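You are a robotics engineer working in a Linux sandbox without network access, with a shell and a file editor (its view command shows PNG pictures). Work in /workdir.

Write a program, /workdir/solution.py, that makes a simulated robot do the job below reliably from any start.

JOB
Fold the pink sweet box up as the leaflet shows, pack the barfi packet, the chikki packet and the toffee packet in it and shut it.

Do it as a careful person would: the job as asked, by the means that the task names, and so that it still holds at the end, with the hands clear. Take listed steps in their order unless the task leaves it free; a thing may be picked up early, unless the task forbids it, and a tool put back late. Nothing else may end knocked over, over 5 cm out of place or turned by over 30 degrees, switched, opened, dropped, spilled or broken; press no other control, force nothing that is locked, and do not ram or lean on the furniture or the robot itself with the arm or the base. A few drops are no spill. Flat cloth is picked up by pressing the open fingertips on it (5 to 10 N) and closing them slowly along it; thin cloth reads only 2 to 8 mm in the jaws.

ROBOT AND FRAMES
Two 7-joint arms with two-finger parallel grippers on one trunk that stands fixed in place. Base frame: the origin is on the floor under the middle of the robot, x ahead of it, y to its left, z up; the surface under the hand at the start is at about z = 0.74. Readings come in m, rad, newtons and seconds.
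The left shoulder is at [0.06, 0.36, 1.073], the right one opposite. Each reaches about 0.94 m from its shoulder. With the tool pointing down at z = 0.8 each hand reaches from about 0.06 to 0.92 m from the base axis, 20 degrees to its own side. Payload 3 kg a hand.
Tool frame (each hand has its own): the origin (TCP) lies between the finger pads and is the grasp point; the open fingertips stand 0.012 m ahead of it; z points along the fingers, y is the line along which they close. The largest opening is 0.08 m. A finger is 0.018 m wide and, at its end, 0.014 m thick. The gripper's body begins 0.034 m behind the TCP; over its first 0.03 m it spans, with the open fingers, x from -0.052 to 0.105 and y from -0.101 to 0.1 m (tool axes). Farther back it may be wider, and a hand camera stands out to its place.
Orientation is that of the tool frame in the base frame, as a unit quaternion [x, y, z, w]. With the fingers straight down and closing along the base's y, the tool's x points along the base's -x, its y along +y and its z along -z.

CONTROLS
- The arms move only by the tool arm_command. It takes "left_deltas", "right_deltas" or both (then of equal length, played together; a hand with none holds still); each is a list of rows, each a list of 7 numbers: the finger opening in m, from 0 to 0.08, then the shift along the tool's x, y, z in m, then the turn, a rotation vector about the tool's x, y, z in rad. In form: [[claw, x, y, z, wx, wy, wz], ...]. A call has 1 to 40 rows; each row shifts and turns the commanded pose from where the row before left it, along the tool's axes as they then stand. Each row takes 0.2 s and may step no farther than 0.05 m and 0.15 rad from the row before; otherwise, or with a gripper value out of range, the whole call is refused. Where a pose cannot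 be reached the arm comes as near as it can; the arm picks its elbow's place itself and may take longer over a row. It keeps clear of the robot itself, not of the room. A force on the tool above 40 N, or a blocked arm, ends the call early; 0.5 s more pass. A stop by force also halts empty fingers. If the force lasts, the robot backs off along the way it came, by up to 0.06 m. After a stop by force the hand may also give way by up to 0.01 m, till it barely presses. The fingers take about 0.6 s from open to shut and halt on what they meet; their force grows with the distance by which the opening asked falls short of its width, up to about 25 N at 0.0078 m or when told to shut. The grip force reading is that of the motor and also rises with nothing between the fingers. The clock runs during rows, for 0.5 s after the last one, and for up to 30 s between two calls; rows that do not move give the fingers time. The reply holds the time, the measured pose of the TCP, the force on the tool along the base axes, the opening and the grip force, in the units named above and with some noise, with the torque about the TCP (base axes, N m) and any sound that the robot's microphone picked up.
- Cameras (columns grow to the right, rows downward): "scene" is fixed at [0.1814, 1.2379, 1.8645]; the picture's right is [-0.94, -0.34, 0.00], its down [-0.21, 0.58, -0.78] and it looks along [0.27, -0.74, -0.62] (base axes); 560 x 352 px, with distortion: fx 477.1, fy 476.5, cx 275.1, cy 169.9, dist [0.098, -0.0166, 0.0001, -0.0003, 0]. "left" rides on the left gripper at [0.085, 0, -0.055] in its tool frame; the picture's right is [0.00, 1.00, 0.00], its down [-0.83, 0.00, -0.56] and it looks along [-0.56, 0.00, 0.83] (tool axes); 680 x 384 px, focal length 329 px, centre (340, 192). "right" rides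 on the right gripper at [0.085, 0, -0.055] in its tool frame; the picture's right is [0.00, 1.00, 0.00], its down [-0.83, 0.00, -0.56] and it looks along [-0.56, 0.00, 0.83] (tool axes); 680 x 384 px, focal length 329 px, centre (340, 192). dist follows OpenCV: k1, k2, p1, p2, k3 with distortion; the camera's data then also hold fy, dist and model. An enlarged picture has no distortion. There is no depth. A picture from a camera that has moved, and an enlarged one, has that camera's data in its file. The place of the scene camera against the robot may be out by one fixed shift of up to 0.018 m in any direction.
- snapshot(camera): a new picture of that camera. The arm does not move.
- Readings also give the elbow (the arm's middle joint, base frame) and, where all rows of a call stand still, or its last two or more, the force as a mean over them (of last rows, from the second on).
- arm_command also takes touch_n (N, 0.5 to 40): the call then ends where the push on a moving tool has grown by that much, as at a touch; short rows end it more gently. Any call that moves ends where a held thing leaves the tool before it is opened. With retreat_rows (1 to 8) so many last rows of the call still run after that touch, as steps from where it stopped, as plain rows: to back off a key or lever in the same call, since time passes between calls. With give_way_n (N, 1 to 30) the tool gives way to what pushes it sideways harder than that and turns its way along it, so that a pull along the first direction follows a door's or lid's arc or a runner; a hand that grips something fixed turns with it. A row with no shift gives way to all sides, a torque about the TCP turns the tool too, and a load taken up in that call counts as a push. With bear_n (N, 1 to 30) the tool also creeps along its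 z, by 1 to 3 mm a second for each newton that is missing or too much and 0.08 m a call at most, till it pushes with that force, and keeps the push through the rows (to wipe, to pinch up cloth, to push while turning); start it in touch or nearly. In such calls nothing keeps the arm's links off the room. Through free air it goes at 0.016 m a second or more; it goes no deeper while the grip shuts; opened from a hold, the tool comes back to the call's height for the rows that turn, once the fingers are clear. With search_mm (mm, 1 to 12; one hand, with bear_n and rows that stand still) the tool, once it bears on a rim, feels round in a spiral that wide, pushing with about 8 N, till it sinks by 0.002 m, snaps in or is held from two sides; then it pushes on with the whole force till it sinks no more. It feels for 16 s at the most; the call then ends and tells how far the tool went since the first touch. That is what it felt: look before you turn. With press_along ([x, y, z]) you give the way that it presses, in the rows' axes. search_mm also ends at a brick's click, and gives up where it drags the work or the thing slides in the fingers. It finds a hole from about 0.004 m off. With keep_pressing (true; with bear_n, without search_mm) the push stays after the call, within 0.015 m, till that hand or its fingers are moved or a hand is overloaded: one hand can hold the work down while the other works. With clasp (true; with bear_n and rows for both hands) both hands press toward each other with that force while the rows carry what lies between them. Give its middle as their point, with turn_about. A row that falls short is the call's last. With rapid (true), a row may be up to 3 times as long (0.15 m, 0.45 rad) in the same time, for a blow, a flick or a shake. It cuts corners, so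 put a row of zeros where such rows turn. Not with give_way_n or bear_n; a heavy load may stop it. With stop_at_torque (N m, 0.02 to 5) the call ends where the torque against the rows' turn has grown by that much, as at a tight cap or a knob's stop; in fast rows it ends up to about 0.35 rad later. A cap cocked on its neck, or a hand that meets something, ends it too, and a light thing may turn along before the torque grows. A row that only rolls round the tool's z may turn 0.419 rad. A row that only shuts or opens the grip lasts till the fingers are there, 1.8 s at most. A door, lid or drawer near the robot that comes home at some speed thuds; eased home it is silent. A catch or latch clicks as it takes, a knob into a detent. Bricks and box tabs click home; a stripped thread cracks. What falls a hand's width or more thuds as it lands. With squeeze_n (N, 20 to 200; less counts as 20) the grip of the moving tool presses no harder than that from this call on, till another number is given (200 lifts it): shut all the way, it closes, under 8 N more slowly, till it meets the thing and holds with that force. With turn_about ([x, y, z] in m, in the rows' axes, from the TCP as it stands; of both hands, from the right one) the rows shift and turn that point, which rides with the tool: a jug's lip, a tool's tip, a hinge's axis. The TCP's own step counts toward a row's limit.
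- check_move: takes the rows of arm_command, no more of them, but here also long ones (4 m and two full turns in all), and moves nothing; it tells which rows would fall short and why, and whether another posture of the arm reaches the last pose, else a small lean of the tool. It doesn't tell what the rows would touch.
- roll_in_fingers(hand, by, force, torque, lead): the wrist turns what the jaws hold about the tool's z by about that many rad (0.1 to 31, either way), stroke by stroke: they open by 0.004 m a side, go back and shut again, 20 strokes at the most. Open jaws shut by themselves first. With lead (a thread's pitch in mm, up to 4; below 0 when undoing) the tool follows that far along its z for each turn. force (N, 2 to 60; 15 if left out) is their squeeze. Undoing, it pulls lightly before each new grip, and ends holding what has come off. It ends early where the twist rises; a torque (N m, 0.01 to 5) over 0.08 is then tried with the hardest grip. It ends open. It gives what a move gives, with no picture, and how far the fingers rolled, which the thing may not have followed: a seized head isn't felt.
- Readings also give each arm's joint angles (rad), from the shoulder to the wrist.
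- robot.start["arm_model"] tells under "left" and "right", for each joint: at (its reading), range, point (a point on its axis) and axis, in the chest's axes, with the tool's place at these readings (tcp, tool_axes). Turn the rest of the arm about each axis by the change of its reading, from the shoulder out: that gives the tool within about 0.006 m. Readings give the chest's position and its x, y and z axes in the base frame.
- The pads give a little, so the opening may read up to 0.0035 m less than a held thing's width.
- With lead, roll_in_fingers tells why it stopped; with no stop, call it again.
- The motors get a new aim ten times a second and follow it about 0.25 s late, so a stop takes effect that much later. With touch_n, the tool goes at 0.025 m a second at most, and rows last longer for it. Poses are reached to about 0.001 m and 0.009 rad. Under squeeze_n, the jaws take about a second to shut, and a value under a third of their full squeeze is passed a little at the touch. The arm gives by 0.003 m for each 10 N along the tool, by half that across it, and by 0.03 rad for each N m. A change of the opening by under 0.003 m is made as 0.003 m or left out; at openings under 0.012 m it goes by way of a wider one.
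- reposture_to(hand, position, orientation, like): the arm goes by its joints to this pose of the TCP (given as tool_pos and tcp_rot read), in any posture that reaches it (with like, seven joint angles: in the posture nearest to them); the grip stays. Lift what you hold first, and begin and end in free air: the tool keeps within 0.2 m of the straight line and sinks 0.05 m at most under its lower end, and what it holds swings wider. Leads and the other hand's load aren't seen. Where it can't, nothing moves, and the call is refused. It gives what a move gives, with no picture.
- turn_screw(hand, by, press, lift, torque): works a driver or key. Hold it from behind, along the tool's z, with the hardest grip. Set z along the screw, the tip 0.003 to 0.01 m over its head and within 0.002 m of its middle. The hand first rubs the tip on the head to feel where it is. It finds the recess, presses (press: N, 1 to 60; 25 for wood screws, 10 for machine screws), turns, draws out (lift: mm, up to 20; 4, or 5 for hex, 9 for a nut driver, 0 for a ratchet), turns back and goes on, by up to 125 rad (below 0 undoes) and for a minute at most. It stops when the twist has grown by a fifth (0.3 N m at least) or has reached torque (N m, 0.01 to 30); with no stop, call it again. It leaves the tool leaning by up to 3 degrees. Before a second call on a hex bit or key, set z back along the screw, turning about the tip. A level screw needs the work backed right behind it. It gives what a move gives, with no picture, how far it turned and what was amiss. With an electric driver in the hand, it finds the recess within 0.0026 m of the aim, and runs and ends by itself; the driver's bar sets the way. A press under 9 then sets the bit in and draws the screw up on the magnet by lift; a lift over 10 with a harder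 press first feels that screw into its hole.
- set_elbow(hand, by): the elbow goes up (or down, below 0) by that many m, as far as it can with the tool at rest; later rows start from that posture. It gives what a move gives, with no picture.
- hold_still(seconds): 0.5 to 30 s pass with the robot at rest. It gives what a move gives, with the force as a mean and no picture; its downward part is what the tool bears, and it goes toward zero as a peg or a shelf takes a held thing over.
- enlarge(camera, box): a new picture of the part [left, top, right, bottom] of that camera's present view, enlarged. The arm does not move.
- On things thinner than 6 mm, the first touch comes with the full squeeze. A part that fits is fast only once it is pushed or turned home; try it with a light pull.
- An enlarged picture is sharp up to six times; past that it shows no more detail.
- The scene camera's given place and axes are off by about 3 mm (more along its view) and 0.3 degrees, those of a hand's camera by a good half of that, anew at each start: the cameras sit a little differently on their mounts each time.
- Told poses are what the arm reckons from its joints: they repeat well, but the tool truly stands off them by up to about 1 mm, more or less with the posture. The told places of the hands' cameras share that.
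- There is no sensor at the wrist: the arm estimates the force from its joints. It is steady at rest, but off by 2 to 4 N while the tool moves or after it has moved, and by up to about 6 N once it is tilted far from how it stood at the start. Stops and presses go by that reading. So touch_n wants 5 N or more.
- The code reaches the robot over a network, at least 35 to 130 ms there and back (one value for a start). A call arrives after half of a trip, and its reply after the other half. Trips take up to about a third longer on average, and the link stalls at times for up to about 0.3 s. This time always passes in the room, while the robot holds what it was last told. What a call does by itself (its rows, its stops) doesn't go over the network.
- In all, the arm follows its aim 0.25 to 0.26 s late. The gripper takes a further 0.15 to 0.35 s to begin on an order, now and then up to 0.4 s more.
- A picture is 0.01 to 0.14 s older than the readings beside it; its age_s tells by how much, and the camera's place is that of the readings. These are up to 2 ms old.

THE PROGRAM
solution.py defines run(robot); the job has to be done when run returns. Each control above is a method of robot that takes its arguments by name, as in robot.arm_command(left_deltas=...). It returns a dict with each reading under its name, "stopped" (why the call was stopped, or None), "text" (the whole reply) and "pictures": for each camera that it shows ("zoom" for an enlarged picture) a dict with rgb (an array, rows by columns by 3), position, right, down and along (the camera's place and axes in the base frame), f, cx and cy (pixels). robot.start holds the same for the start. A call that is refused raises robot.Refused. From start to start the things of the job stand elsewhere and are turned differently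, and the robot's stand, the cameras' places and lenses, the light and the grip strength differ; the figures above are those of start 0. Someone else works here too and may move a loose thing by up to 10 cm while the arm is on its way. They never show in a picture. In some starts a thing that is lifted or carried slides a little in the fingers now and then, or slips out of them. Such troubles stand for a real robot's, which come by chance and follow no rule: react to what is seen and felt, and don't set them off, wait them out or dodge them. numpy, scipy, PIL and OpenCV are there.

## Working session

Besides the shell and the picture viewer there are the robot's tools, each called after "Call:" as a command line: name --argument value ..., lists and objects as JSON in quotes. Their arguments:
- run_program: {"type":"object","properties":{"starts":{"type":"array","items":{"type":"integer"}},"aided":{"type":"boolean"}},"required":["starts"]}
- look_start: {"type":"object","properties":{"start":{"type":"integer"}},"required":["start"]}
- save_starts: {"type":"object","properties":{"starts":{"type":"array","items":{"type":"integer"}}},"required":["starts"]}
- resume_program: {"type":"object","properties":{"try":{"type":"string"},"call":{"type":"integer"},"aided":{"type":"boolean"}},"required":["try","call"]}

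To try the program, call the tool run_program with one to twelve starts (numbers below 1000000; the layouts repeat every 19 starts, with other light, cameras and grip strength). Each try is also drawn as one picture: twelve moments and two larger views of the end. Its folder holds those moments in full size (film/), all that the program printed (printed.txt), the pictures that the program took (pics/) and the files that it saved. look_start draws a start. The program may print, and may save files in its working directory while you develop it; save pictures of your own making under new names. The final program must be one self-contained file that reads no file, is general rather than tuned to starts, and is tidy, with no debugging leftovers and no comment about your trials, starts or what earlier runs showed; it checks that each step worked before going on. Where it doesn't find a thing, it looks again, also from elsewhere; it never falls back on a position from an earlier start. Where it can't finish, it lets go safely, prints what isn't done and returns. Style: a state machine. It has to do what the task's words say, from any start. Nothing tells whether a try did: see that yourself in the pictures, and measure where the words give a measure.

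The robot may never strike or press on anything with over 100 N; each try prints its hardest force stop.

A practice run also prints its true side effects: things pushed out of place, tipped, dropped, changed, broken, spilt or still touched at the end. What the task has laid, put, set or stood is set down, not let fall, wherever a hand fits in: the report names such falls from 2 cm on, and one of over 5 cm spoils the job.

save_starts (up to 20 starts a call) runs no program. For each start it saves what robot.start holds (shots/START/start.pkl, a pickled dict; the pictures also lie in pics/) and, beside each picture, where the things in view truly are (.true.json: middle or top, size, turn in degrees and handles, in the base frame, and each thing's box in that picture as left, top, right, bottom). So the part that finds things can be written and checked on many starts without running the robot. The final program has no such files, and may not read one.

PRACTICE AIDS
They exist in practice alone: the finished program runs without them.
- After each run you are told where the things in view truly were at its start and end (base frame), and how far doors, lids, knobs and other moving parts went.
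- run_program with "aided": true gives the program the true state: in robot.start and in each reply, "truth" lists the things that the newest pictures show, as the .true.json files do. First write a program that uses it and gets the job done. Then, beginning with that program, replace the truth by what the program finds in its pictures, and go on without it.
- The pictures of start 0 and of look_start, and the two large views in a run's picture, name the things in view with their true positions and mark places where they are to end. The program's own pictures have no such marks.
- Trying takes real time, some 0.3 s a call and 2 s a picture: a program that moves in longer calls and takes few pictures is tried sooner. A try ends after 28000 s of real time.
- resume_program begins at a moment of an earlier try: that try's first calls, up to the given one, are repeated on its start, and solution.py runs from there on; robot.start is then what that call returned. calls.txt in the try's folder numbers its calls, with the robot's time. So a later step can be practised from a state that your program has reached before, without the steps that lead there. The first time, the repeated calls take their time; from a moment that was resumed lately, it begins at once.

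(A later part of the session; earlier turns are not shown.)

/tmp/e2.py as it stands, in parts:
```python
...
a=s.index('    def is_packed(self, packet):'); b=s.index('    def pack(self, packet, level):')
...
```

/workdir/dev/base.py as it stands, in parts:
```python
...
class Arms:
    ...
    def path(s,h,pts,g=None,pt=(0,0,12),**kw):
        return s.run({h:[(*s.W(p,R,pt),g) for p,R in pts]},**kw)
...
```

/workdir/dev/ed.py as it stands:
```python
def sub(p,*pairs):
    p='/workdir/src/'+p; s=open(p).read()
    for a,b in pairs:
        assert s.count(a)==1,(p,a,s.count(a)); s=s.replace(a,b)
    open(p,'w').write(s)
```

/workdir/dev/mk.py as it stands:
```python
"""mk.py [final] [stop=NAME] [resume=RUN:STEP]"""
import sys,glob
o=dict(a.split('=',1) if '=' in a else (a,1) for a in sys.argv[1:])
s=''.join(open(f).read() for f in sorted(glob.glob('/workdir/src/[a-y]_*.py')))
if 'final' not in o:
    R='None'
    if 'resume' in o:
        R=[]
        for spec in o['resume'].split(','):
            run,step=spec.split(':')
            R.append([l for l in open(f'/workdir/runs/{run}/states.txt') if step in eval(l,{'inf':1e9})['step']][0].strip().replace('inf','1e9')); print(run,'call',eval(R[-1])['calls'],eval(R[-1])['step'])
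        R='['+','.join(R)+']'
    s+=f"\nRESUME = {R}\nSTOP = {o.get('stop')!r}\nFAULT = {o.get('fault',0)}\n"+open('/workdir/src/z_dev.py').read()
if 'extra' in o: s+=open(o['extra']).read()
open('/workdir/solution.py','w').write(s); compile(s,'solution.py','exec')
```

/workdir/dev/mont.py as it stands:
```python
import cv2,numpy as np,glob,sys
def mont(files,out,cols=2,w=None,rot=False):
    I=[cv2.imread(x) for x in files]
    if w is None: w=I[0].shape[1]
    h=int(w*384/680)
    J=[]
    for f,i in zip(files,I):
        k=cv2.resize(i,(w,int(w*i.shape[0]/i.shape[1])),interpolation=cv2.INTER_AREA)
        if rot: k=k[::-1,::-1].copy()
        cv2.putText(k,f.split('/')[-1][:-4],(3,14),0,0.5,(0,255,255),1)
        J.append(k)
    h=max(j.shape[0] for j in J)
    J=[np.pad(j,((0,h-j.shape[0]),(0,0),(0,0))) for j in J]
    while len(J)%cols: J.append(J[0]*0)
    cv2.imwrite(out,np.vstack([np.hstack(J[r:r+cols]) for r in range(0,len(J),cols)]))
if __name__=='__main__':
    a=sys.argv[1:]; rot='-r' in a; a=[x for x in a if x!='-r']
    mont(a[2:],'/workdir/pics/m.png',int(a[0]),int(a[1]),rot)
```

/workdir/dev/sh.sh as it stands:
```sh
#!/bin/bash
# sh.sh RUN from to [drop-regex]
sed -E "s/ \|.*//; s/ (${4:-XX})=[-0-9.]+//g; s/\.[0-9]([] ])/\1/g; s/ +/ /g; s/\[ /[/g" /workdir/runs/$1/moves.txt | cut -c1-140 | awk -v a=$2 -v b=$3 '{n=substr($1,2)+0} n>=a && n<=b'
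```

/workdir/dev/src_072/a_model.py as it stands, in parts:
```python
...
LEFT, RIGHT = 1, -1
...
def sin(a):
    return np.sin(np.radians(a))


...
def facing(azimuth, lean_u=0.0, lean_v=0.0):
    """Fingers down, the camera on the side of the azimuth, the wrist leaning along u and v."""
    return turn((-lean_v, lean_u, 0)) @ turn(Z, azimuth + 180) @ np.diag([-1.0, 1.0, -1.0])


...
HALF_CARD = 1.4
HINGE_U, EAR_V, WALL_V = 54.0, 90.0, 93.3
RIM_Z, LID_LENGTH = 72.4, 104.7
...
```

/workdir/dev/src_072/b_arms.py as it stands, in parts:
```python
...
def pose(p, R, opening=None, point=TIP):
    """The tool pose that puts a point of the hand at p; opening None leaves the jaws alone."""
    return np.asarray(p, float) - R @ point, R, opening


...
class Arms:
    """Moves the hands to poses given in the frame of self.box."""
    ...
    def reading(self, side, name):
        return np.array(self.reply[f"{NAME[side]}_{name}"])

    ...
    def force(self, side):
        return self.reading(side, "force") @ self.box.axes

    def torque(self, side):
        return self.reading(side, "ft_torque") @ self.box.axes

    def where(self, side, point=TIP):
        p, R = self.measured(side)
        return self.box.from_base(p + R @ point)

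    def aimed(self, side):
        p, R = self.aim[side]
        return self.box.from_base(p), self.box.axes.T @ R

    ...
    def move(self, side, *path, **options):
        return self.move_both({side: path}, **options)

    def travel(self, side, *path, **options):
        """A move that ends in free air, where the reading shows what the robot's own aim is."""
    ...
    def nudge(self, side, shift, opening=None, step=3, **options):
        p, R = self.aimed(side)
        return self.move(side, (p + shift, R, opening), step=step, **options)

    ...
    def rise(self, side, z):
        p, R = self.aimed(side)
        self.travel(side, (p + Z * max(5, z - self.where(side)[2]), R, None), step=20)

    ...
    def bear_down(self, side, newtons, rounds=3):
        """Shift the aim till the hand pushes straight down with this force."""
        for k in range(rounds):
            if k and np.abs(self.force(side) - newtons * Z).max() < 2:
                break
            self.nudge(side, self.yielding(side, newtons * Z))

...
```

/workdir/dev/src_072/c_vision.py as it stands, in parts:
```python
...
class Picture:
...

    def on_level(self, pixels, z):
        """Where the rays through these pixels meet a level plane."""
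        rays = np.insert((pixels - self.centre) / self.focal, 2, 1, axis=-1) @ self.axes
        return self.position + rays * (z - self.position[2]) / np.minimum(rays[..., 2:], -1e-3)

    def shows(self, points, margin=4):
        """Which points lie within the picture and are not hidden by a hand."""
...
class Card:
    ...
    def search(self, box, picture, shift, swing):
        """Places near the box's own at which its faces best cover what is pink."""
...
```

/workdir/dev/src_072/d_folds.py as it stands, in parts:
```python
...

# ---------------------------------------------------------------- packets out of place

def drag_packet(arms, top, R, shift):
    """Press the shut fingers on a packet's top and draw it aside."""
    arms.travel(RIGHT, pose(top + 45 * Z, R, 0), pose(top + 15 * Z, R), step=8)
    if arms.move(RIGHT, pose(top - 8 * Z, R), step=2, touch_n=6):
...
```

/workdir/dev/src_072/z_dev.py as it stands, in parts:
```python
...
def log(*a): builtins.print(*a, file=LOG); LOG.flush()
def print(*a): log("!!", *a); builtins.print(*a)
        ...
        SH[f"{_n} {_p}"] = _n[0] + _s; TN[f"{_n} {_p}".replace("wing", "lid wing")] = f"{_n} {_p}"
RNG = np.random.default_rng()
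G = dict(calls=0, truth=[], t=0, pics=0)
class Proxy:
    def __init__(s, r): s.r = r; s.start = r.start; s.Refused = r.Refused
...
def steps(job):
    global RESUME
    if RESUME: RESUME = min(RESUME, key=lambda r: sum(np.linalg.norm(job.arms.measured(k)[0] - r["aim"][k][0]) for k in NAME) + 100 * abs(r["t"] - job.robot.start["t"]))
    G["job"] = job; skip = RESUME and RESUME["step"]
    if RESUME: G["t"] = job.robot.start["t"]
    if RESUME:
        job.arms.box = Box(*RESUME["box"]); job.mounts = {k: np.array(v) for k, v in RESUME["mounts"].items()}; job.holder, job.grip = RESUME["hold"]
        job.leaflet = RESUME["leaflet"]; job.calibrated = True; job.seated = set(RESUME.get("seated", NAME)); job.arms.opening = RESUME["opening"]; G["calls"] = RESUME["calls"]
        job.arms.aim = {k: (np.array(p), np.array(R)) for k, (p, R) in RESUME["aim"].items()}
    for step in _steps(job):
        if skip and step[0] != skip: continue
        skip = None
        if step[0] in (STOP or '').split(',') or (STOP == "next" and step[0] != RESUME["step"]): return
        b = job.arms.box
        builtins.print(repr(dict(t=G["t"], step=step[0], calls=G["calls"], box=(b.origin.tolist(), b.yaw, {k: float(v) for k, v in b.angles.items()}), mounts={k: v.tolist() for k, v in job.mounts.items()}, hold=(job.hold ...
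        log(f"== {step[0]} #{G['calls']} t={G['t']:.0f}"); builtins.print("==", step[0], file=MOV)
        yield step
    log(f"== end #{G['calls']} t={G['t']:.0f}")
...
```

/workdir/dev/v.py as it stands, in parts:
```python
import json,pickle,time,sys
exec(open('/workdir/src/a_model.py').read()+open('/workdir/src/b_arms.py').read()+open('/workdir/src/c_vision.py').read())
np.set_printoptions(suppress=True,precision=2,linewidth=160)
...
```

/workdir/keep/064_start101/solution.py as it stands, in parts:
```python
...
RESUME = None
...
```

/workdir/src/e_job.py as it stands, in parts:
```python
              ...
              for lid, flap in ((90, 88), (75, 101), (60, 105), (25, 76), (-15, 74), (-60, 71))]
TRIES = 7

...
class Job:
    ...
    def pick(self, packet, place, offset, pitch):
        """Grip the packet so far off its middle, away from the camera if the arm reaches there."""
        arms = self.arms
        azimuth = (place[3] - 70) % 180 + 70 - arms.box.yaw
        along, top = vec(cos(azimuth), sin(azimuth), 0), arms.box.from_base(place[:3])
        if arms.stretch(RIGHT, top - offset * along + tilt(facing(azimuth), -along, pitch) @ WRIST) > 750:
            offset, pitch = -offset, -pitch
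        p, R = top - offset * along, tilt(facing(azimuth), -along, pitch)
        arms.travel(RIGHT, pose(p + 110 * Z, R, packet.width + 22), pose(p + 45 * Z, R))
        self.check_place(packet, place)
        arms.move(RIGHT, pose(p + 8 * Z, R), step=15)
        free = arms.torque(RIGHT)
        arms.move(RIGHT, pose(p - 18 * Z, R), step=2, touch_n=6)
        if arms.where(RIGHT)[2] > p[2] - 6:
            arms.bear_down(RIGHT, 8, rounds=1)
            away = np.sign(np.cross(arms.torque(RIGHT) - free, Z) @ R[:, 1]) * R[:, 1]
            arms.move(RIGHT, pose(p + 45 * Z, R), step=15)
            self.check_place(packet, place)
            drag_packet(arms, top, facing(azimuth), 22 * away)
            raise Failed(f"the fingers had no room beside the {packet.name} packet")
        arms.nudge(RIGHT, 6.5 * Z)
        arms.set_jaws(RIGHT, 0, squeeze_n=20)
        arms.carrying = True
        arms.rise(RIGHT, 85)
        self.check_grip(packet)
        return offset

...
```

View /workdir/runs/073_start210/film.png

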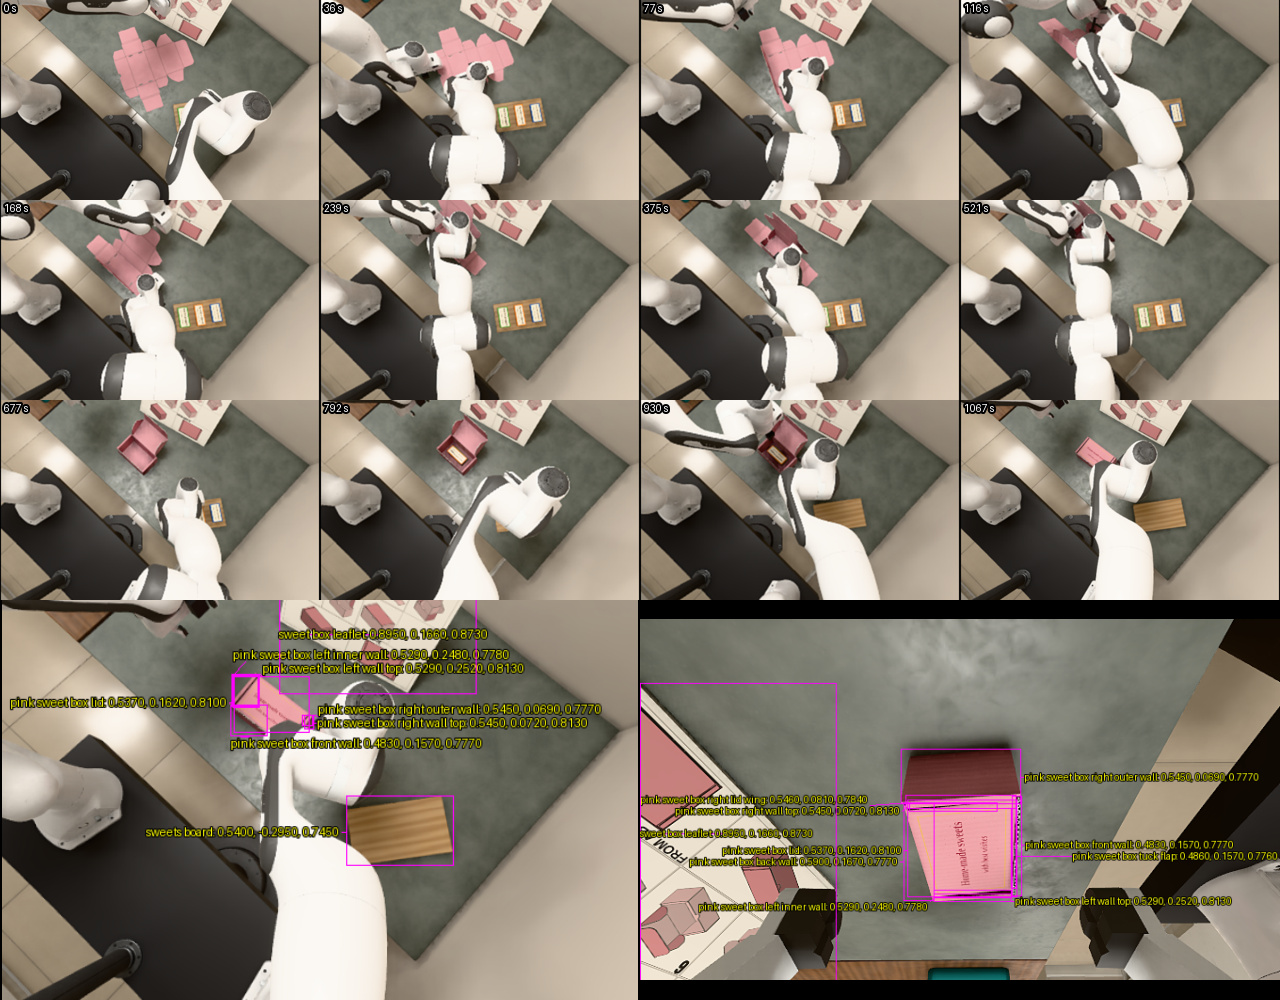

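```bash
cd /workdir && mkdir -p keep && cp -r runs/073_start210 keep/ && ls runs/073_start210/pics | grep png | awk -F_ '$1>=525 && $1<=680' | tr '\n' ' '; F=$(ls runs/073_start210/pics/*_right.png | tail -22 | head -16); python3 dev/mont.py 4 400 $F
```

```text
525_right.png 544_left.png 546_left.png 548_left.png 551_right.png 553_right.png 555_right.png 560_right.png 575_left.png 577_left.png 579_left.png 582_right.png 584_right.png 586_right.png 591_right.png 606_left.png 608_left.png 610_left.png 613_right.png 615_right.png 617_right.png 622_right.png 636_left.png 638_left.png 641_left.png 644_right.png 646_right.png 648_right.png 656_left.png 666_left.png 668_left.png 671_left.png 677_left.png 
```

View /workdir/pics/m.png

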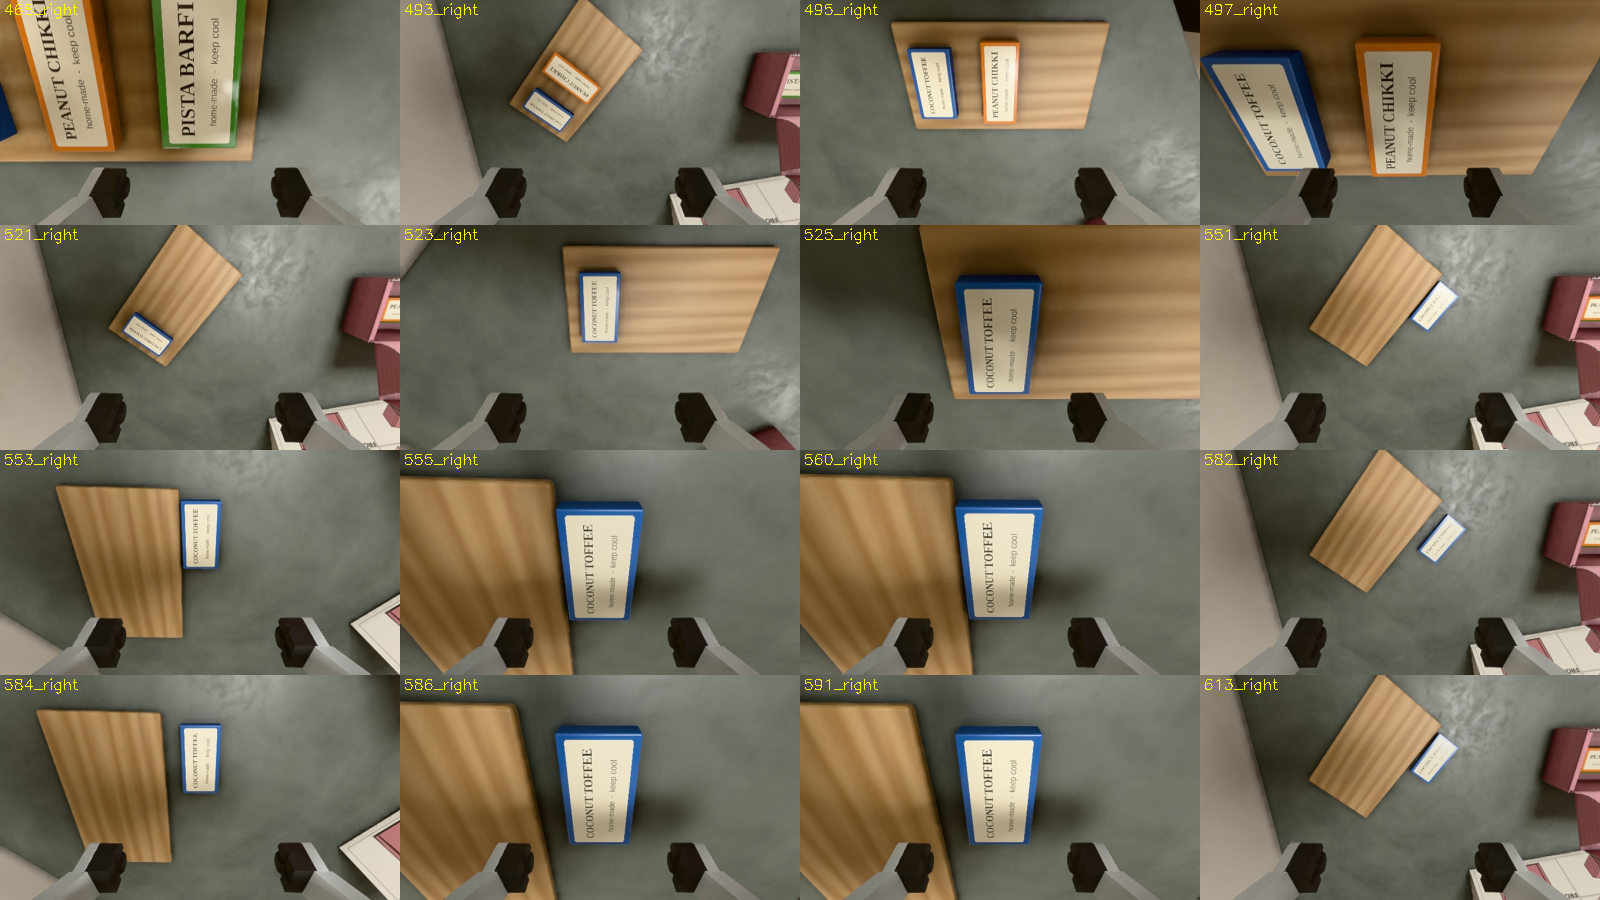

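```bash
cd /workdir && grep -n snapshot runs/073_start210/calls.txt | awk '$1+0>495 && $1+0<570' | tr '\n' ';'; echo; grep "pack the toffee" runs/069_start116/states.txt | cut -c1-900
```

```text
496:496 803.0 s snapshot;499:499 808.7 s snapshot;501:501 811.3 s snapshot;503:503 813.0 s snapshot;508:508 818.6 s snapshot;522:522 839.4 s snapshot;524:524 842.8 s snapshot;526:526 846.0 s snapshot;529:529 851.7 s snapshot;531:531 854.2 s snapshot;533:533 855.8 s snapshot;538:538 861.5 s snapshot;552:552 882.5 s snapshot;554:554 885.9 s snapshot;556:556 889.1 s snapshot;559:559 894.1 s snapshot;561:561 896.4 s snapshot;563:563 898.0 s snapshot;568:568 903.7 s snapshot;
{'t': 746.5, 'step': 'pack the toffee packet', 'calls': 464, 'box': ([555.1276906722325, 165.63498138977528, 740.0694678679721], 1.2816746519660374, {'front': 89.5, 'back': 88.75820491586839, 'lid': -62.713254861363865, 'flap': 70.70601682605145, 'left front ear': 90.07623722648371, 'left back ear': 90.21852997453522, 'left outer wall': 90.0, 'left wall top': 90.0, 'left inner wall': 90.0, 'left wing': 89.70483529416731, 'right front ear': 90.0, 'right back ear': 90.0, 'right outer wall': 90.0, 'right wall top': 90.0, 'right inner wall': 90.0, 'right wing': 94.12403663604458}), 'mounts': {1: [-0.7803208717119346, 0.6024097295709006, 1.8140747486258217, -0.17900814299638826, 0.13894261608597647, 0.007995095472847573], -1: [0.23787452269893283, -1.1088301432186198, 5.2345988364289004, -0.02225935512703595, -0.10761390579402665, -0.04341342035655065]}, 'hold': (None, None), 'leaflet': 893.7
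```

```bash
cd /workdir && python3 - <<'E'
import sys; sys.path.insert(0,'dev')
from ed import sub
sub('z_dev.py',
("""    if RESUME: RESUME = min(RESUME,""","""    if RESUME and len(RESUME) == 1: RESUME = RESUME[0]
    elif RESUME: RESUME = min(RESUME,"""),
("""        job.arms.aim = {k: (np.array(p), np.array(R)) for k, (p, R) in RESUME["aim"].items()}""",
"""        if "aim" in RESUME: job.arms.aim = {k: (np.array(p), np.array(R)) for k, (p, R) in RESUME["aim"].items()}"""))
l=[l for l in open('runs/069_start116/states.txt') if 'pack the toffee' in l][0]
d=eval(l,{'inf':1e9}); del d['aim']
d['box']=([538,163,740.],2.0,d['box'][2]); d['mounts']={1:[0,0,3.,0,0,0],-1:[0,0,3.,0,0,0]}; d['calls']=496; d['leaflet']=800.; d['opening']={1:80.,-1:80.}
open('runs/073_start210/states.txt','w').write(repr(d)+'\n')
E
cat > dev/x_drag.py <<'E'

_drag = drag_packet
def drag_packet(arms, top, R, shift):
    log("  drag", top, shift); _drag(arms, top, R, shift)
_bd = Arms.bear_down
def _bd2(a, side, n, rounds=3):
    R = a.aimed(side)[1]
    log("  before", a.where(side), "F", a.force(side) @ R, "M", 100 * a.torque(side) @ R, "y", R[:, 1]); _bd(a, side, n, rounds)
    log("  after ", a.where(side), "F", a.force(side) @ R, "M", 100 * a.torque(side) @ R)
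Arms.bear_down = _bd2
_mv = Arms.move
def _mv2(a, side, *p, **o):
    if o.get("touch_n") == 6 and o.get("step") == 2:
        R = a.aimed(side)[1]; log("  free  ", a.where(side), "F", a.force(side) @ R, "M", 100 * a.torque(side) @ R)
    return _mv(a, side, *p, **o)
Arms.move = _mv2
E
python3 dev/mk.py "resume=073_start210:pack the toffee" "stop=tuck the flap in" extra=dev/x_drag.py
```

```text
073_start210 call 496 pack the toffee packet
```

Call:
resume_program --try "073_start210" --call 496 --aided true

```text
start 210: the program ran to its end; ended at 1069 s after 177 calls; force stops 2, the hardest at 40 N; side effects: none; picture: runs/074_start210/film.png
truly, at the start (base frame, m): pink sweet box middle [0.513, 0.113, 0.741], turned -117.0 degrees; barfi packet middle [0.475, -0.242, 0.758], turned -129.0 degrees; pink sweet box inside top [0.517, 0.111, 0.743], turned -117.0 degrees; chikki packet middle [0.541, -0.295, 0.758], turned -129.0 degrees; toffee packet middle [0.607, -0.348, 0.758], turned -129.0 degrees; sweets board middle [0.541, -0.295, 0.745], turned -129.0 degrees; pink sweet box left back ear middle [0.643, 0.175, 0.741], turned to 0.0 degrees (shut 90.0, open 0.0); sweet box leaflet middle [0.895, 0.166, 0.873], turned -78.0 degrees; pink sweet box left lid wing middle [0.72, 0.129, 0.741], turned to 0.0 degrees (shut 90.0, open 0.0); pink sweet box left outer wall middle [0.572, 0.228, 0.741], turned to -0.0 degrees (shut 90.0, open 0.0); pink sweet box left wall top middle [0.589, 0.263, 0.741], turned to 0.0 degrees (shut 90.0, open 0.0); pink sweet box left inner wall middle [0.607, 0.297, 0.741], turned to 0.0 degrees (shut 90.0, open 0.0); pink sweet box back wall middle [0.593, 0.073, 0.741], turned to -0.0 degrees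 (shut 90.0, open 0.0); pink sweet box lid middle [0.671, 0.033, 0.741], turned to -0.0 degrees (shut 90.0, open 0.0); pink sweet box right lid wing middle [0.622, -0.064, 0.741], turned to 0.0 degrees (shut 90.0, open 0.0); pink sweet box tuck flap middle [0.746, -0.005, 0.741], turned to -0.0 degrees (shut 90.0, open 0.0)
truly, at the end (base frame, m): pink sweet box middle [0.547, 0.165, 0.741], turned -90.0 degrees; barfi packet middle [0.555, 0.166, 0.751], turned 89.0 degrees; pink sweet box inside top [0.551, 0.165, 0.743], turned -90.0 degrees; chikki packet middle [0.551, 0.171, 0.767], turned 90.0 degrees; toffee packet middle [0.551, -0.171, 0.748], turned 142.0 degrees; pink sweet box right lid wing middle [0.637, 0.083, 0.859], turned to 91.0 degrees (shut 90.0, open 0.0); pink sweet box left lid wing middle [0.638, 0.246, 0.859], turned to 90.6 degrees (shut 90.0, open 0.0); pink sweet box right wall top middle [0.547, 0.075, 0.813], turned to 90.1 degrees (shut 90.0, open 0.0); pink sweet box left wall top middle [0.548, 0.255, 0.813], turned to 90.2 degrees (shut 90.0, open 0.0); pink sweet box right outer wall middle [0.547, 0.071, 0.777], turned to 89.6 degrees (shut 90.0, open 0.0); pink sweet box right inner wall middle [0.547, 0.079, 0.778], turned to 89.4 degrees (shut 90.0, open 0.0); pink sweet box right back ear middle [0.577, 0.075, 0.776], turned to 89.5 degrees (shut 90.0, open 0.0); pink sweet box left outer wall middle [0.548, 0.259, 0.777], turned to 89.6 degrees (shut 90.0, open 0.0); pink sweet box right front ear middle [0.517, 0.075, 0.776], turned to 89.5 degrees (shut 90.0, open 0.0); pink sweet box left inner wall middle [0.548, 0.251, 0.778], turned to 89.2 degrees (shut 90.0, open 0.0); pink sweet box left back ear middle [0.578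, 0.255, 0.776], turned to 89.5 degrees (shut 90.0, open 0.0)
truly, parts that move: pink sweet box left back ear turns from 90 (shut) to 0 (open) degrees: 0 at the start, -36.3 to 145.7 on the way, 89.5 at the end; pink sweet box left lid wing turns from 90 (shut) to 0 (open) degrees: 0 at the start, -1.4 to 153.9 on the way, 90.6 at the end; pink sweet box left outer wall turns from 90 (shut) to 0 (open) degrees: -0 at the start, -0 to 90.4 on the way, 89.6 at the end; pink sweet box left wall top turns from 90 (shut) to 0 (open) degrees: 0 at the start, 0 to 99.2 on the way, 90.2 at the end; pink sweet box left inner wall turns from 90 (shut) to 0 (open) degrees: 0 at the start, 0 to 105.5 on the way, 89.2 at the end; pink sweet box back wall turns from 90 (shut) to 0 (open) degrees: -0 at the start, -0 to 150.4 on the way, 89.5 at the end; pink sweet box lid turns from 90 (shut) to 0 (open) degrees: -0 at the start, -107.6 to 8.9 on the way, -63.5 at the end; pink sweet box right lid wing turns from 90 (shut) to 0 (open) degrees: 0 at the start, -1.6 to 154.6 on the way, 91 at the end
pack the toffee packet: the toffee packet is not in the fingers
pack the toffee packet: a move was stopped: stopped in row 2 (right hand): the force on the tool passed its limit at 40 N (the readings are from after the stop); the commanded pose is now the measured one
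pack the toffee packet: the toffee packet is not in the fingers
pack the toffee packet: the toffee packet is not in the fingers
pack the toffee packet: the toffee packet is not in the fingers
pack the toffee packet: the toffee packet is not in the fingers
pack the toffee packet: a move was stopped: stopped in row 2 (right hand): the force on the tool passed its limit at 40 N (the readings are from after the stop); the commanded pose is now the measured one
Not done: pack the toffee packet.
```

```bash
cd /workdir; cp dev/final_072.py solution.py; cut -c1-190 runs/074_start210/log.txt | grep -v "look#" | head -60
```

```text
== pack the toffee packet #496 t=803
  fit#499 toffee 1.00 [ 549.4 -171.1  763.   142.7] (array([-1.6, -0.1,  7. ]), np.float64(0.7), 0)
  fit#501 toffee 1.00 [ 552.1 -171.4  756.   142.4] (array([ 1.1, -0.4,  0. ]), np.float64(0.4), 0)
  fit#503 toffee 1.00 [ 552.1 -171.3  756.   142.4] (array([ 1.1, -0.3,  0. ]), np.float64(0.4), 0)
  free   [   3.2 -334.5   24. ] F [-0.1 -0.3  0.2] M [ 8.7  4.7 -1. ]
!! pack the toffee packet: the toffee packet is not in the fingers
  fit#524 toffee 1.00 [ 549.3 -171.3  763.1  142.8] (array([-1.7, -0.3,  7.1]), np.float64(0.8), 0)
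  fit#526 toffee 1.00 [ 551.6 -171.3  755.8  142.4] (array([ 0.6, -0.3, -0.2]), np.float64(0.4), 0)
  fit#528 toffee 1.00 [ 551.8 -171.5  756.   142.5] (array([ 0.8, -0.5,  0. ]), np.float64(0.5), 0)
  free   [   4.  -340.4   23.8] F [-0.5 -0.4  0.9] M [-1.8  2.6  1. ]
  before [   4.1 -340.9    9.9] F [ 0.3 -0.7 -0.5] M [-4.4  0.9  0. ] y [ 0.6  0.8 -0. ]
   >> #531 stopped in row 2 (right hand): the force on the tool passed its limit at 40 N (the readings are from after the stop); the commanded pose is now the measured one
!! pack the toffee packet: a move was stopped: stopped in row 2 (right hand): the force on the tool passed its limit at 40 N (the readings are from after the stop); the commanded pose is now
  fit#547 toffee 1.00 [ 549.5 -171.1  763.2  142.7] (array([-1.5, -0.1,  7.2]), np.float64(0.7), 0)
  fit#549 toffee 1.00 [ 551.6 -171.3  756.5  142.4] (array([ 0.6, -0.3,  0.5]), np.float64(0.4), 0)
  fit#551 toffee 1.00 [ 551.9 -171.4  756.1  142.4] (array([ 0.9, -0.4,  0.1]), np.float64(0.4), 0)
  free   [   3.1 -340.9   24.9] F [ 0.7 -0.9 -0.1] M [ 8.4 -3.9 -4. ]
!! pack the toffee packet: the toffee packet is not in the fingers
  fit#572 toffee 1.00 [ 549.2 -171.2  762.9  142.7] (array([-1.8, -0.2,  6.9]), np.float64(0.7), 0)
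  fit#574 toffee 1.00 [ 551.7 -171.3  755.9  142.4] (array([ 0.7, -0.3, -0.1]), np.float64(0.4), 0)
  fit#576 toffee 1.00 [ 551.7 -171.5  756.   142.4] (array([ 0.7, -0.5, -0. ]), np.float64(0.4), 0)
  free   [   3.3 -341.6   24.4] F [ 0.2 -0.2  0.4] M [ 18.3   7.4 -20. ]
!! pack the toffee packet: the toffee packet is not in the fingers
  fit#597 toffee 1.00 [ 549.2 -171.1  763.1  142.8] (array([-1.8, -0.1,  7.1]), np.float64(0.8), 0)
  fit#599 toffee 1.00 [ 551.8 -171.6  756.1  142.5] (array([ 0.8, -0.6,  0.1]), np.float64(0.5), 0)
  fit#601 toffee 1.00 [ 551.9 -171.4  756.   142.5] (array([ 0.9, -0.4,  0. ]), np.float64(0.5), 0)
  free   [   3.9 -342.    23.8] F [ 0.2 -0.   0.1] M [ 6.2 -3.5 -6. ]
!! pack the toffee packet: the toffee packet is not in the fingers
  fit#622 toffee 1.00 [ 549.4 -171.6  763.1  142.7] (array([-1.6, -0.6,  7.1]), np.float64(0.7), 0)
  fit#624 toffee 1.00 [ 551.8 -171.2  756.3  142.5] (array([ 0.8, -0.2,  0.3]), np.float64(0.5), 0)
  fit#626 toffee 1.00 [ 551.8 -171.4  756.3  142.5] (array([ 0.8, -0.4,  0.3]), np.float64(0.5), 0)
  free   [   4.  -341.2   24.7] F [-0.4 -0.3  1.5] M [ 9.5  9.1 -2. ]
!! pack the toffee packet: the toffee packet is not in the fingers
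  fit#647 toffee 1.00 [ 549.3 -171.1  763.   142.8] (array([-1.7, -0.1,  7. ]), np.float64(0.8), 0)
  fit#649 toffee 1.00 [ 552.2 -171.4  755.8  142.4] (array([ 1.2, -0.4, -0.2]), np.float64(0.4), 0)
  fit#651 toffee 1.00 [ 552.  -171.4  756.2  142.5] (array([ 1. , -0.4,  0.2]), np.float64(0.5), 0)
  free   [   3.7 -341.3   24.7] F [ 0.9 -0.5  1.1] M [16.2 -3.6 -9. ]
  before [   3.8 -340.9   10.2] F [-0.8  0.5  0.4] M [18.  15.2 -9. ] y [ 0.6  0.8 -0. ]
  after  [   3.6 -341.     9.7] F [ 0.1 -0.7 -6.5] M [51.  18.8 -7. ]
   >> #655 stopped in row 2 (right hand): the force on the tool passed its limit at 40 N (the readings are from after the stop); the commanded pose is now the measured one
!! pack the toffee packet: a move was stopped: stopped in row 2 (right hand): the force on the tool passed its limit at 40 N (the readings are from after the stop); the commanded pose is now
!! Not done: pack the toffee packet.
```

```bash
cd /workdir && dev/sh.sh 074_start210 503 545 'F|B|L|T|[lr]..?'
```

```text
#504 812 r[3 -334 24. ] F[-0 -0 -0] g72 M[-3 9 1. ] true[9 1] -2.3
#505 815 r[2 -334 10. ] F[0. 1 -0] g72 M[-11 6 9. ] touch true[9 1] -2.3
#506 816 r[2 -334 16] F[-0 -0 -1] g72 M[8 1 2. ] true[9 1] -2.3
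#507 821 r[2 -334 16] F[-0. -1 -1] g0 M[8. -1 6. ] true[9 1] -2.3
#508 822 r[3. -334 84] F[0 -1. -1] g0 true[9 1] -2.3
#509 823 l[16 199 230] F[-1 -0 -2] g79 true[9 1] -2.3
#510 824 r[3 -334 84] F[-0 -0 -1] g12 true[9 1] -2.3
#511 826 r[3. -335 154] F[-1 -0 -1] g12 true[9 1] -2.6
#512 828 r[2 -334 260. ] F[-1. -1 -0] g12 true[9 1] -2.2
#513 829 r[2 -394 319] F[-0 -1 -1] g12 true[9 1] -2.1
#514 elbow right [98 -317. 1395. ] [96. -305 1392] [-0.679, -0.182, 0.897, 2.192, 0.166, 1.065, 0.091]
#515 833 r[2 -200. 230] F[1 -1 0] g79 true[9 1] -2.3
#516 834 l[17. 200 230] F[-0 -2 -2] g79 true[9 1] -2.3
#518 839 l[33 -0 200] F[-0 0 -2] g79 true[-0 -4] 0.0
#520 842 l[-0 56 201] F[-0 -1 -2] g79 true[-0 -4] 0.0
#522 844 l[9 260 230] F[0 -1 -2] g79 true[-0 -4] -0.2
#523 847 r[-10 -409 320] F[0. -1 -0] g79 true[-0 -4] -0.0
#525 849 r[-8 -333 187] F[-0 -1 -1] g79 true[-0 -4] -0.2
#527 851 r[3 -341 60] F[0 -0 -0] g71 true[-0 -4] -0.2
#529 852 r[4. -340 23] F[0 -0 -0] g71 M[3. 1. -1.] true[-0 -4] -0.2
#530 855 r[4 -340 9] F[-0 -0 0] g72 M[4. -2. 0.] touch true[-0 -4] -0.2
#531 855 r[3 -341 9] F[-0 -0 0] g71 M[-3. -3. 1.] touch true[-0 -4] -0.2
#532 856 l[9. 200 230] F[-0 -1. -1] g79 true[-0 -4] -0.2
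#533 857 r[3 -341 10] F[-0 -0 0] g79 M[0. -8. -1.] true[-0 -4] -0.2
#534 859 r[3 -341 79] F[-1 0 -2] g79 true[-0 -4] -0.2
#535 861 r[4 -340 259] F[0 -0 -0] g79 true[-0 -4] -0.0
#536 863 r[4 -400 320] F[-1 -0 -2] g79 true[-0 -4] 0.0
#537 elbow right [97 -316 1395. ] [93. -300 1391] [-0.735, -0.201, 0.948, 2.196, 0.187, 1.075, 0.119]
#538 867 r[10 -199 230] F[0. -0 -1] g79 true[-0 -4] -0.2
#539 868 l[9 200 230] F[0 -0 -2] g79 true[-0 -4] -0.2
#541 871 l[33 0 199. ] F[-0 -0 -2] g79 true[-1 -4] -0.1
#543 875 l[0 57 201] F[0 -1 -0] g79 true[-1 -4] -0.0
#545 876 l[9 261. 230] F[-1 -2 -2] g79 true[-1 -4] -0.2
```

```bash
cd /workdir && cat > dev/t15.py <<'E'
import glob,re
import numpy as np
out=[]
for d in sorted(glob.glob('runs/0[4-7]*')):
    try: L=open(d+'/log.txt').read(); M={int(l.split()[0][1:]):l for l in open(d+'/moves.txt') if l.startswith('#')}
    except FileNotFoundError: continue
    z0=re.search(r'calib z (\S+)',L); z0=float(z0.group(1)) if z0 else 740
    F=[(int(a),n,float(v.split()[2])) for a,n,v in re.findall(r'fit#(\d+) (\w+) \S+ \[([^\]]+)\]',L)]
    for (c0,_,z),(c,n,_) in zip(F,F[1:]):
        l=M.get(c+2,'')
        m=re.match(r'#\d+ \S+ r\[\s*(\S+)\s+(\S+)\s+(\S+?)\s*\].* g(\S+)',l.split(' M')[0].split('true')[0])
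        if m and c==c0+2 and 'M[' in l and float(m.group(3))<40: out.append((n,round(z-z0-float(m.group(3)),1),round(z-z0,1),d[5:],'touch' in l))
for n in ('barfi','chikki','toffee'):
    v=np.array([o[1] for o in out if o[0]==n]); print(n,len(v),np.percentile(v,[5,25,50,75,95]))
    print('  ',[o[1:] for o in out if o[0]==n and o[1]<np.median(v)-2.5 and '074' not in o[3]])
E
python3 dev/t15.py
```

```text
barfi 60 [6.38 8.3  8.9  9.5  9.92]
   [(-6.5, 21.5, '047_start2', True), (2.2, 21.3, '056_start21', False), (-14.9, 22.0, '056_start21', False)]
chikki 58 [ 9.985 11.5   11.8   12.275 13.   ]
   [(-4.0, 22.6, '049_start31', True), (-5.5, 20.7, '049_start35', True)]
toffee 52 [ 5.765 11.425 12.55  13.5   14.3  ]
   [(-2.8, 22.5, '049_start19', True), (-2.7, 22.4, '052_start19', True)]
```

```bash
cd /workdir && cat > dev/t16.py <<'E'
import glob,re
import numpy as np
out=[]
for d in sorted(glob.glob('runs/0[4-6]*')):
    try: L=open(d+'/log.txt').read(); M={int(l.split()[0][1:]):l for l in open(d+'/moves.txt') if l.startswith('#')}
    except FileNotFoundError: continue
    z0=re.search(r'calib z (\S+) .*\] \[([^\]]+)\] \[np',L)
    if not z0: continue
    mz=float(z0.group(2).split(',')[2]); z0=float(z0.group(1))
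    F=[(int(a),n,float(v.split()[2]),float(e.split(',')[2])) for a,n,v,e in re.findall(r'fit#(\d+) (\w+) \S+ \[([^\]]+)\] \(array\(\[([^\]]+)\]',L)]
    for (c0,_,z,e),(c,n,z2,e2) in zip(F,F[1:]):
        l=M.get(c+2,'')
        m=re.match(r'#\d+ \S+ r\[\s*(\S+)\s+(\S+)\s+(\S+?)\s*\].* g(\S+)',l.split(' M')[0].split('true')[0])
        if m and c==c0+2 and 'M[' in l and float(m.group(3))<40: out.append((n,z-z0,e,z2-z0,e2,float(m.group(3)),mz,d[5:]))
for n in ('barfi','chikki','toffee'):
    v=np.array([o[1:7] for o in out if o[0]==n]); print(n,len(v)); print(np.round(np.percentile(v,[0,10,50,90,100],axis=0),1))
print([(o[0],*np.round(o[1:7],1).tolist(),o[7]) for o in out if o[5]<8 or o[5]>15 or o[1]<19])
E
python3 dev/t16.py
```

```text
barfi 54
[[11.1 -6.2 11.6 -5.7  2.7 -1.4]
 [20.2 -5.5 20.5 -5.1 11.8  0.5]
 [21.5 -4.4 21.6 -4.4 12.6  3.7]
 [22.2 -3.5 22.5 -3.2 13.4  6.3]
 [34.6 11.4 26.4  3.2 36.9  7.2]]
chikki 52
[[11.9 -5.9 12.4 -4.8  0.1 -1.4]
 [13.5 -4.9 13.8 -3.9  1.5  0.5]
 [21.8 -3.9 22.8 -3.2 10.2  4.2]
 [22.6 -3.3 23.5 -2.2 11.2  6.3]
 [23.6 -2.2 24.4 -1.4 26.6  7.2]]
toffee 39
[[20.5 -5.3 21.  -4.8  7.9 -1.4]
 [21.9 -4.3 22.8 -3.5  9.5  0.7]
 [22.7 -2.9 23.2 -2.5 10.2  3.9]
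 [24.3 -1.9 24.1 -1.9 10.9  6.4]
 [26.6  0.1 24.8 -1.6 25.3  7.2]]
[('toffee', 22.5, -2.6, 23.5, -1.6, 25.3, 6.6, '049_start19'), ('chikki', 22.6, -3.6, 22.3, -3.9, 26.6, 3.0, '049_start31'), ('chikki', 20.7, -4.8, 22.3, -3.2, 26.2, 6.4, '049_start35'), ('barfi', 21.3, -5.6, 21.9, -5.0, 19.1, 0.5, '056_start21'), ('barfi', 22.0, -4.9, 22.4, -4.5, 36.9, 0.5, '056_start21'), ('barfi', 34.6, 11.4, 26.4, 3.2, 17.3, 3.5, '056_start34'), ('barfi', 11.1, -5.1, 11.6, -4.6, 2.7, 3.5, '056_start34'), ('barfi', 12.3, -4.6, 12.6, -4.3, 3.6, 1.8, '060_start38'), ('chikki', 12.8, -3.5, 13.0, -3.3, 0.8, 4.2, '067_start110'), ('chikki', 12.2, -4.1, 12.7, -3.6, 0.1, 4.2, '067_start110'), ('chikki', 12.3, -4.0, 12.4, -3.9, 0.1, 4.2, '067_start110'), ('chikki', 11.9, -4.4, 12.7, -3.6, 0.1, 4.2, '067_start110'), ('chikki', 11.9, -4.4, 12.5, -3.8, 0.2, 4.2, '067_start110'), ('chikki', 12.5, -3.8, 12.4, -3.9, 0.2, 4.2, '067_start110'), ('toffee', 20.5, -5.3, 21.0, -4.8, 7.9, 4.6, '067_start112')]
```

```bash
cd /workdir && sed -n '/== pack the chikki/,/== pack the toffee/p' runs/067_start110/log.txt | grep -v "look#\|fit#" | cut -c1-150; grep -h "!! pack" runs/0[4-6]*/log.txt runs/0[67]*/printed.txt | sed -E 's/(barfi|chikki|toffee)/X/g; s/row [0-9]+/row N/; s/#[0-9]+//' | cut -c1-120 | sort | uniq -c
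```

```text
== pack the chikki packet #574 t=935
   >> #587 stopped in row 12 (right hand): the held thing left the tool; the commanded pose is now the measured one
!! pack the chikki packet: a move was stopped: stopped in row 12 (right hand): the held thing left the tool; the commanded pose is now the measured on
!! pack the chikki packet: a move was stopped: stopped in row 1 (right hand): FAKE #614
!! pack the chikki packet: a move was stopped: stopped in row 1 (right hand): FAKE #638
   >> #663 stopped in row 4 (right hand): the held thing left the tool; the commanded pose is now the measured one
!! pack the chikki packet: a move was stopped: stopped in row 4 (right hand): the held thing left the tool; the commanded pose is now the measured one
   >> #691 stopped in row 4 (right hand): the held thing left the tool; the commanded pose is now the measured one
!! pack the chikki packet: a move was stopped: stopped in row 4 (right hand): the held thing left the tool; the commanded pose is now the measured one
!! pack the chikki packet: a move was stopped: stopped in row 1 (right hand): FAKE #718
== pack the toffee packet #758 t=1263
      9 !! pack the X packet: a move was stopped: stopped in row N (right hand): FAKE 
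     39 !! pack the X packet: a move was stopped: stopped in row N (right hand): the arm was blocked (forearm on something outsi
      2 !! pack the X packet: a move was stopped: stopped in row N (right hand): the arm was blocked (hand on something outside)
      1 !! pack the X packet: a move was stopped: stopped in row N (right hand): the arm was blocked (upper arm on something out
     35 !! pack the X packet: a move was stopped: stopped in row N (right hand): the arm was blocked; the commanded pose is now 
      1 !! pack the X packet: a move was stopped: stopped in row N (right hand): the force on the tool passed its limit at 40 N 
     17 !! pack the X packet: a move was stopped: stopped in row N (right hand): the held thing left the tool; the commanded pos
      5 !! pack the X packet: forced drop
     10 !! pack the X packet: the X packet does not lie in the open
      6 !! pack the X packet: the X packet has been moved
      2 !! pack the X packet: the fingers did not get round the X packet
      7 !! pack the X packet: the fingers had no room beside the X packet
```

```bash
cd /workdir && grep -l "arm was blocked" runs/0[4-7]*/log.txt | tr '\n' ' '; echo; python3 - <<'E'
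import sys; sys.path.insert(0,'dev')
from ed import sub
sub('d_folds.py',
('''def drag_packet(arms, top, R, shift):
    """Press the shut fingers on a packet's top and draw it aside."""
    arms.travel(RIGHT, pose(top + 45 * Z, R, 0), pose(top + 15 * Z, R), step=8)
    if arms.move(RIGHT, pose(top - 8 * Z, R), step=2, touch_n=6):
        arms.nudge(RIGHT, -Z)
        arms.nudge(RIGHT, shift, step=6, bear_n=7)
    arms.rise(RIGHT, 120)
''','''def free_packet(arms, top, grip, R, width):
    """Feel on which side of the grip a packet has room, then press on its top and draw it that way."""
    def meets_something(p):
        arms.travel(RIGHT, pose(p + 45 * Z, R, 0), pose(p + 15 * Z, R), step=8)
        arms.move(RIGHT, pose(p - 10 * Z, R), step=2, touch_n=6)
        return arms.where(RIGHT)[2] > p[2] - LEAST_DEPTH

    across = R[:, 1]
    way = -across if meets_something(grip + (width / 2 + 17) * across) else across
    arms.rise(RIGHT, top[2] + 45)
    if meets_something(top):
        arms.nudge(RIGHT, -Z)
        arms.nudge(RIGHT, 34 * way, step=6, bear_n=7)
    arms.rise(RIGHT, 120)
'''),
('''# ---------------------------------------------------------------- packets out of place
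''','''# ---------------------------------------------------------------- packets out of place

LEAST_DEPTH = 7  # how far below a packet's top the fingertips have to get

'''))
sub('e_job.py',
('''        free = arms.torque(RIGHT)
''',''),
('''        if arms.where(RIGHT)[2] > p[2] - 6:
            arms.bear_down(RIGHT, 8, rounds=1)
            away = np.sign(np.cross(arms.torque(RIGHT) - free, Z) @ R[:, 1]) * R[:, 1]
''','''        if arms.where(RIGHT)[2] - 9 * abs(sin(pitch)) > p[2] - LEAST_DEPTH:
'''),
('''            drag_packet(arms, top, facing(azimuth), 22 * away)
''','''            free_packet(arms, top, p, facing(azimuth), packet.width)
'''),
("TRIES = 7","TRIES = 10"))
sub('b_arms.py',('''    def torque(self, side):
        return self.reading(side, "ft_torque") @ self.box.axes

''',''))
sub('a_model.py',("HINGE_U, EAR_V, WALL_V = 54.0, 90.0, 93.3","HINGE_U, EAR_V = 54.0, 90.0"))
sub('c_vision.py',('''    def on_level(self, pixels, z):
        """Where the rays through these pixels meet a level plane."""
        rays = np.insert((pixels - self.centre) / self.focal, 2, 1, axis=-1) @ self.axes
        return self.position + rays * (z - self.position[2]) / np.minimum(rays[..., 2:], -1e-3)

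''',''))
sub('z_dev.py',("RNG = np.random.default_rng()\n","RNG = np.random.default_rng()\nArms.torque = lambda self, side: self.reading(side, 'ft_torque') @ self.box.axes\n"))
f='runs/073_start210/states.txt'; d=eval(open(f).read()); d['mounts']={1:[0,0,3.,0,0,0],-1:[0,0,6.7,0,0,0]}; open(f,'w').write(repr(d)+'\n')
E
python3 dev/mk.py "resume=073_start210:pack the toffee" "stop=tuck the flap in"; grep -l "no room\|did not get round the .* packet" runs/0[45]*/log.txt
```

```text
runs/049_start19/log.txt runs/049_start20/log.txt runs/054_start29/log.txt runs/056_start21/log.txt runs/056_start22/log.txt runs/056_start26/log.txt runs/056_start28/log.txt runs/056_start33/log.txt runs/056_start36/log.txt runs/056_start37/log.txt 
073_start210 call 496 pack the toffee packet
runs/046_start2/log.txt
runs/047_start2/log.txt
runs/049_start31/log.txt
runs/049_start35/log.txt
runs/056_start21/log.txt
```

Call:
resume_program --try "073_start210" --call 496 --aided true

```text
start 210: the program ran to its end; ended at 907 s after 64 calls; force stops 0; side effects: none; picture: runs/075_start210/film.png
truly, at the start (base frame, m): pink sweet box middle [0.513, 0.113, 0.741], turned -117.0 degrees; barfi packet middle [0.475, -0.242, 0.758], turned -129.0 degrees; pink sweet box inside top [0.517, 0.111, 0.743], turned -117.0 degrees; chikki packet middle [0.541, -0.295, 0.758], turned -129.0 degrees; toffee packet middle [0.607, -0.348, 0.758], turned -129.0 degrees; sweets board middle [0.541, -0.295, 0.745], turned -129.0 degrees; pink sweet box left back ear middle [0.643, 0.175, 0.741], turned to 0.0 degrees (shut 90.0, open 0.0); sweet box leaflet middle [0.895, 0.166, 0.873], turned -78.0 degrees; pink sweet box left lid wing middle [0.72, 0.129, 0.741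], turned to 0.0 degrees (shut 90.0, open 0.0); pink sweet box left outer wall middle [0.572, 0.228, 0.741], turned to -0.0 degrees (shut 90.0, open 0.0); pink sweet box left wall top middle [0.589, 0.263, 0.741], turned to 0.0 degrees (shut 90.0, open 0.0); pink sweet box left inner wall middle [0.607, 0.297, 0.741], turned to 0.0 degrees (shut 90.0, open 0.0); pink sweet box back wall middle [0.593, 0.073, 0.741], turned to -0.0 degrees (shut 90.0, open 0.0); pink sweet box lid middle [0.671, 0.033, 0.741], turned to -0.0 degrees (shut 90.0, open 0.0); pink sweet box right lid wing middle [0.622, -0.064, 0.741], turned to 0.0 degrees (shut 90.0, open 0.0); pink sweet box tuck flap middle [0.746, -0.005, 0.741], turned to -0.0 degrees (shut 90.0, open 0.0)
truly, at the end (base frame, m): pink sweet box middle [0.547, 0.165, 0.741], turned -90.0 degrees; barfi packet middle [0.555, 0.166, 0.751], turned 89.0 degrees; pink sweet box inside top [0.551, 0.165, 0.743], turned -90.0 degrees; chikki packet middle [0.551, 0.171, 0.767], turned 90.0 degrees; toffee packet middle [0.554, 0.174, 0.783], turned 90.0 degrees; pink sweet box right lid wing middle [0.637, 0.083, 0.859], turned to 91.0 degrees (shut 90.0, open 0.0); pink sweet box left lid wing middle [0.638, 0.246, 0.859], turned to 90.6 degrees (shut 90.0, open 0.0); pink sweet box right wall top middle [0.547, 0.075, 0.813], turned to 90.1 degrees (shut 90.0, open 0.0); pink sweet box left wall top middle [0.548, 0.255, 0.813], turned to 90.2 degrees (shut 90.0, open 0.0); pink sweet box right outer wall middle [0.547, 0.071, 0.777], turned to 89.6 degrees (shut 90.0, open 0.0); pink sweet box right inner wall middle [0.547, 0.079, 0.778], turned to 89.4 degrees (shut 90.0, open 0.0); pink sweet box left outer wall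 middle [0.548, 0.259, 0.777], turned to 89.6 degrees (shut 90.0, open 0.0); pink sweet box right front ear middle [0.517, 0.075, 0.776], turned to 89.5 degrees (shut 90.0, open 0.0); pink sweet box left inner wall middle [0.548, 0.251, 0.778], turned to 89.2 degrees (shut 90.0, open 0.0); pink sweet box left back ear middle [0.578, 0.255, 0.776], turned to 89.5 degrees (shut 90.0, open 0.0); pink sweet box left front ear middle [0.517, 0.255, 0.776], turned to 89.5 degrees (shut 90.0, open 0.0)
truly, parts that move: pink sweet box left back ear turns from 90 (shut) to 0 (open) degrees: 0 at the start, 0 to 89.5 on the way, 89.5 at the end; pink sweet box left lid wing turns from 90 (shut) to 0 (open) degrees: 0 at the start, 0 to 90.6 on the way, 90.6 at the end; pink sweet box left outer wall turns from 90 (shut) to 0 (open) degrees: -0 at the start, -0 to 89.6 on the way, 89.6 at the end; pink sweet box left wall top turns from 90 (shut) to 0 (open) degrees: 0 at the start, 0 to 90.2 on the way, 90.2 at the end; pink sweet box left inner wall turns from 90 (shut) to 0 (open) degrees: 0 at the start, 0 to 89.2 on the way, 89.2 at the end; pink sweet box back wall turns from 90 (shut) to 0 (open) degrees: -0 at the start, -0 to 89.5 on the way, 89.5 at the end; pink sweet box lid turns from 90 (shut) to 0 (open) degrees: -0 at the start, -63.5 to -0 on the way, -63.5 at the end; pink sweet box right lid wing turns from 90 (shut) to 0 (open) degrees: 0 at the start, 0 to 91 on the way, 91 at the end
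pack the toffee packet: the fingers had no room beside the toffee packet
The box is packed and shut.
```

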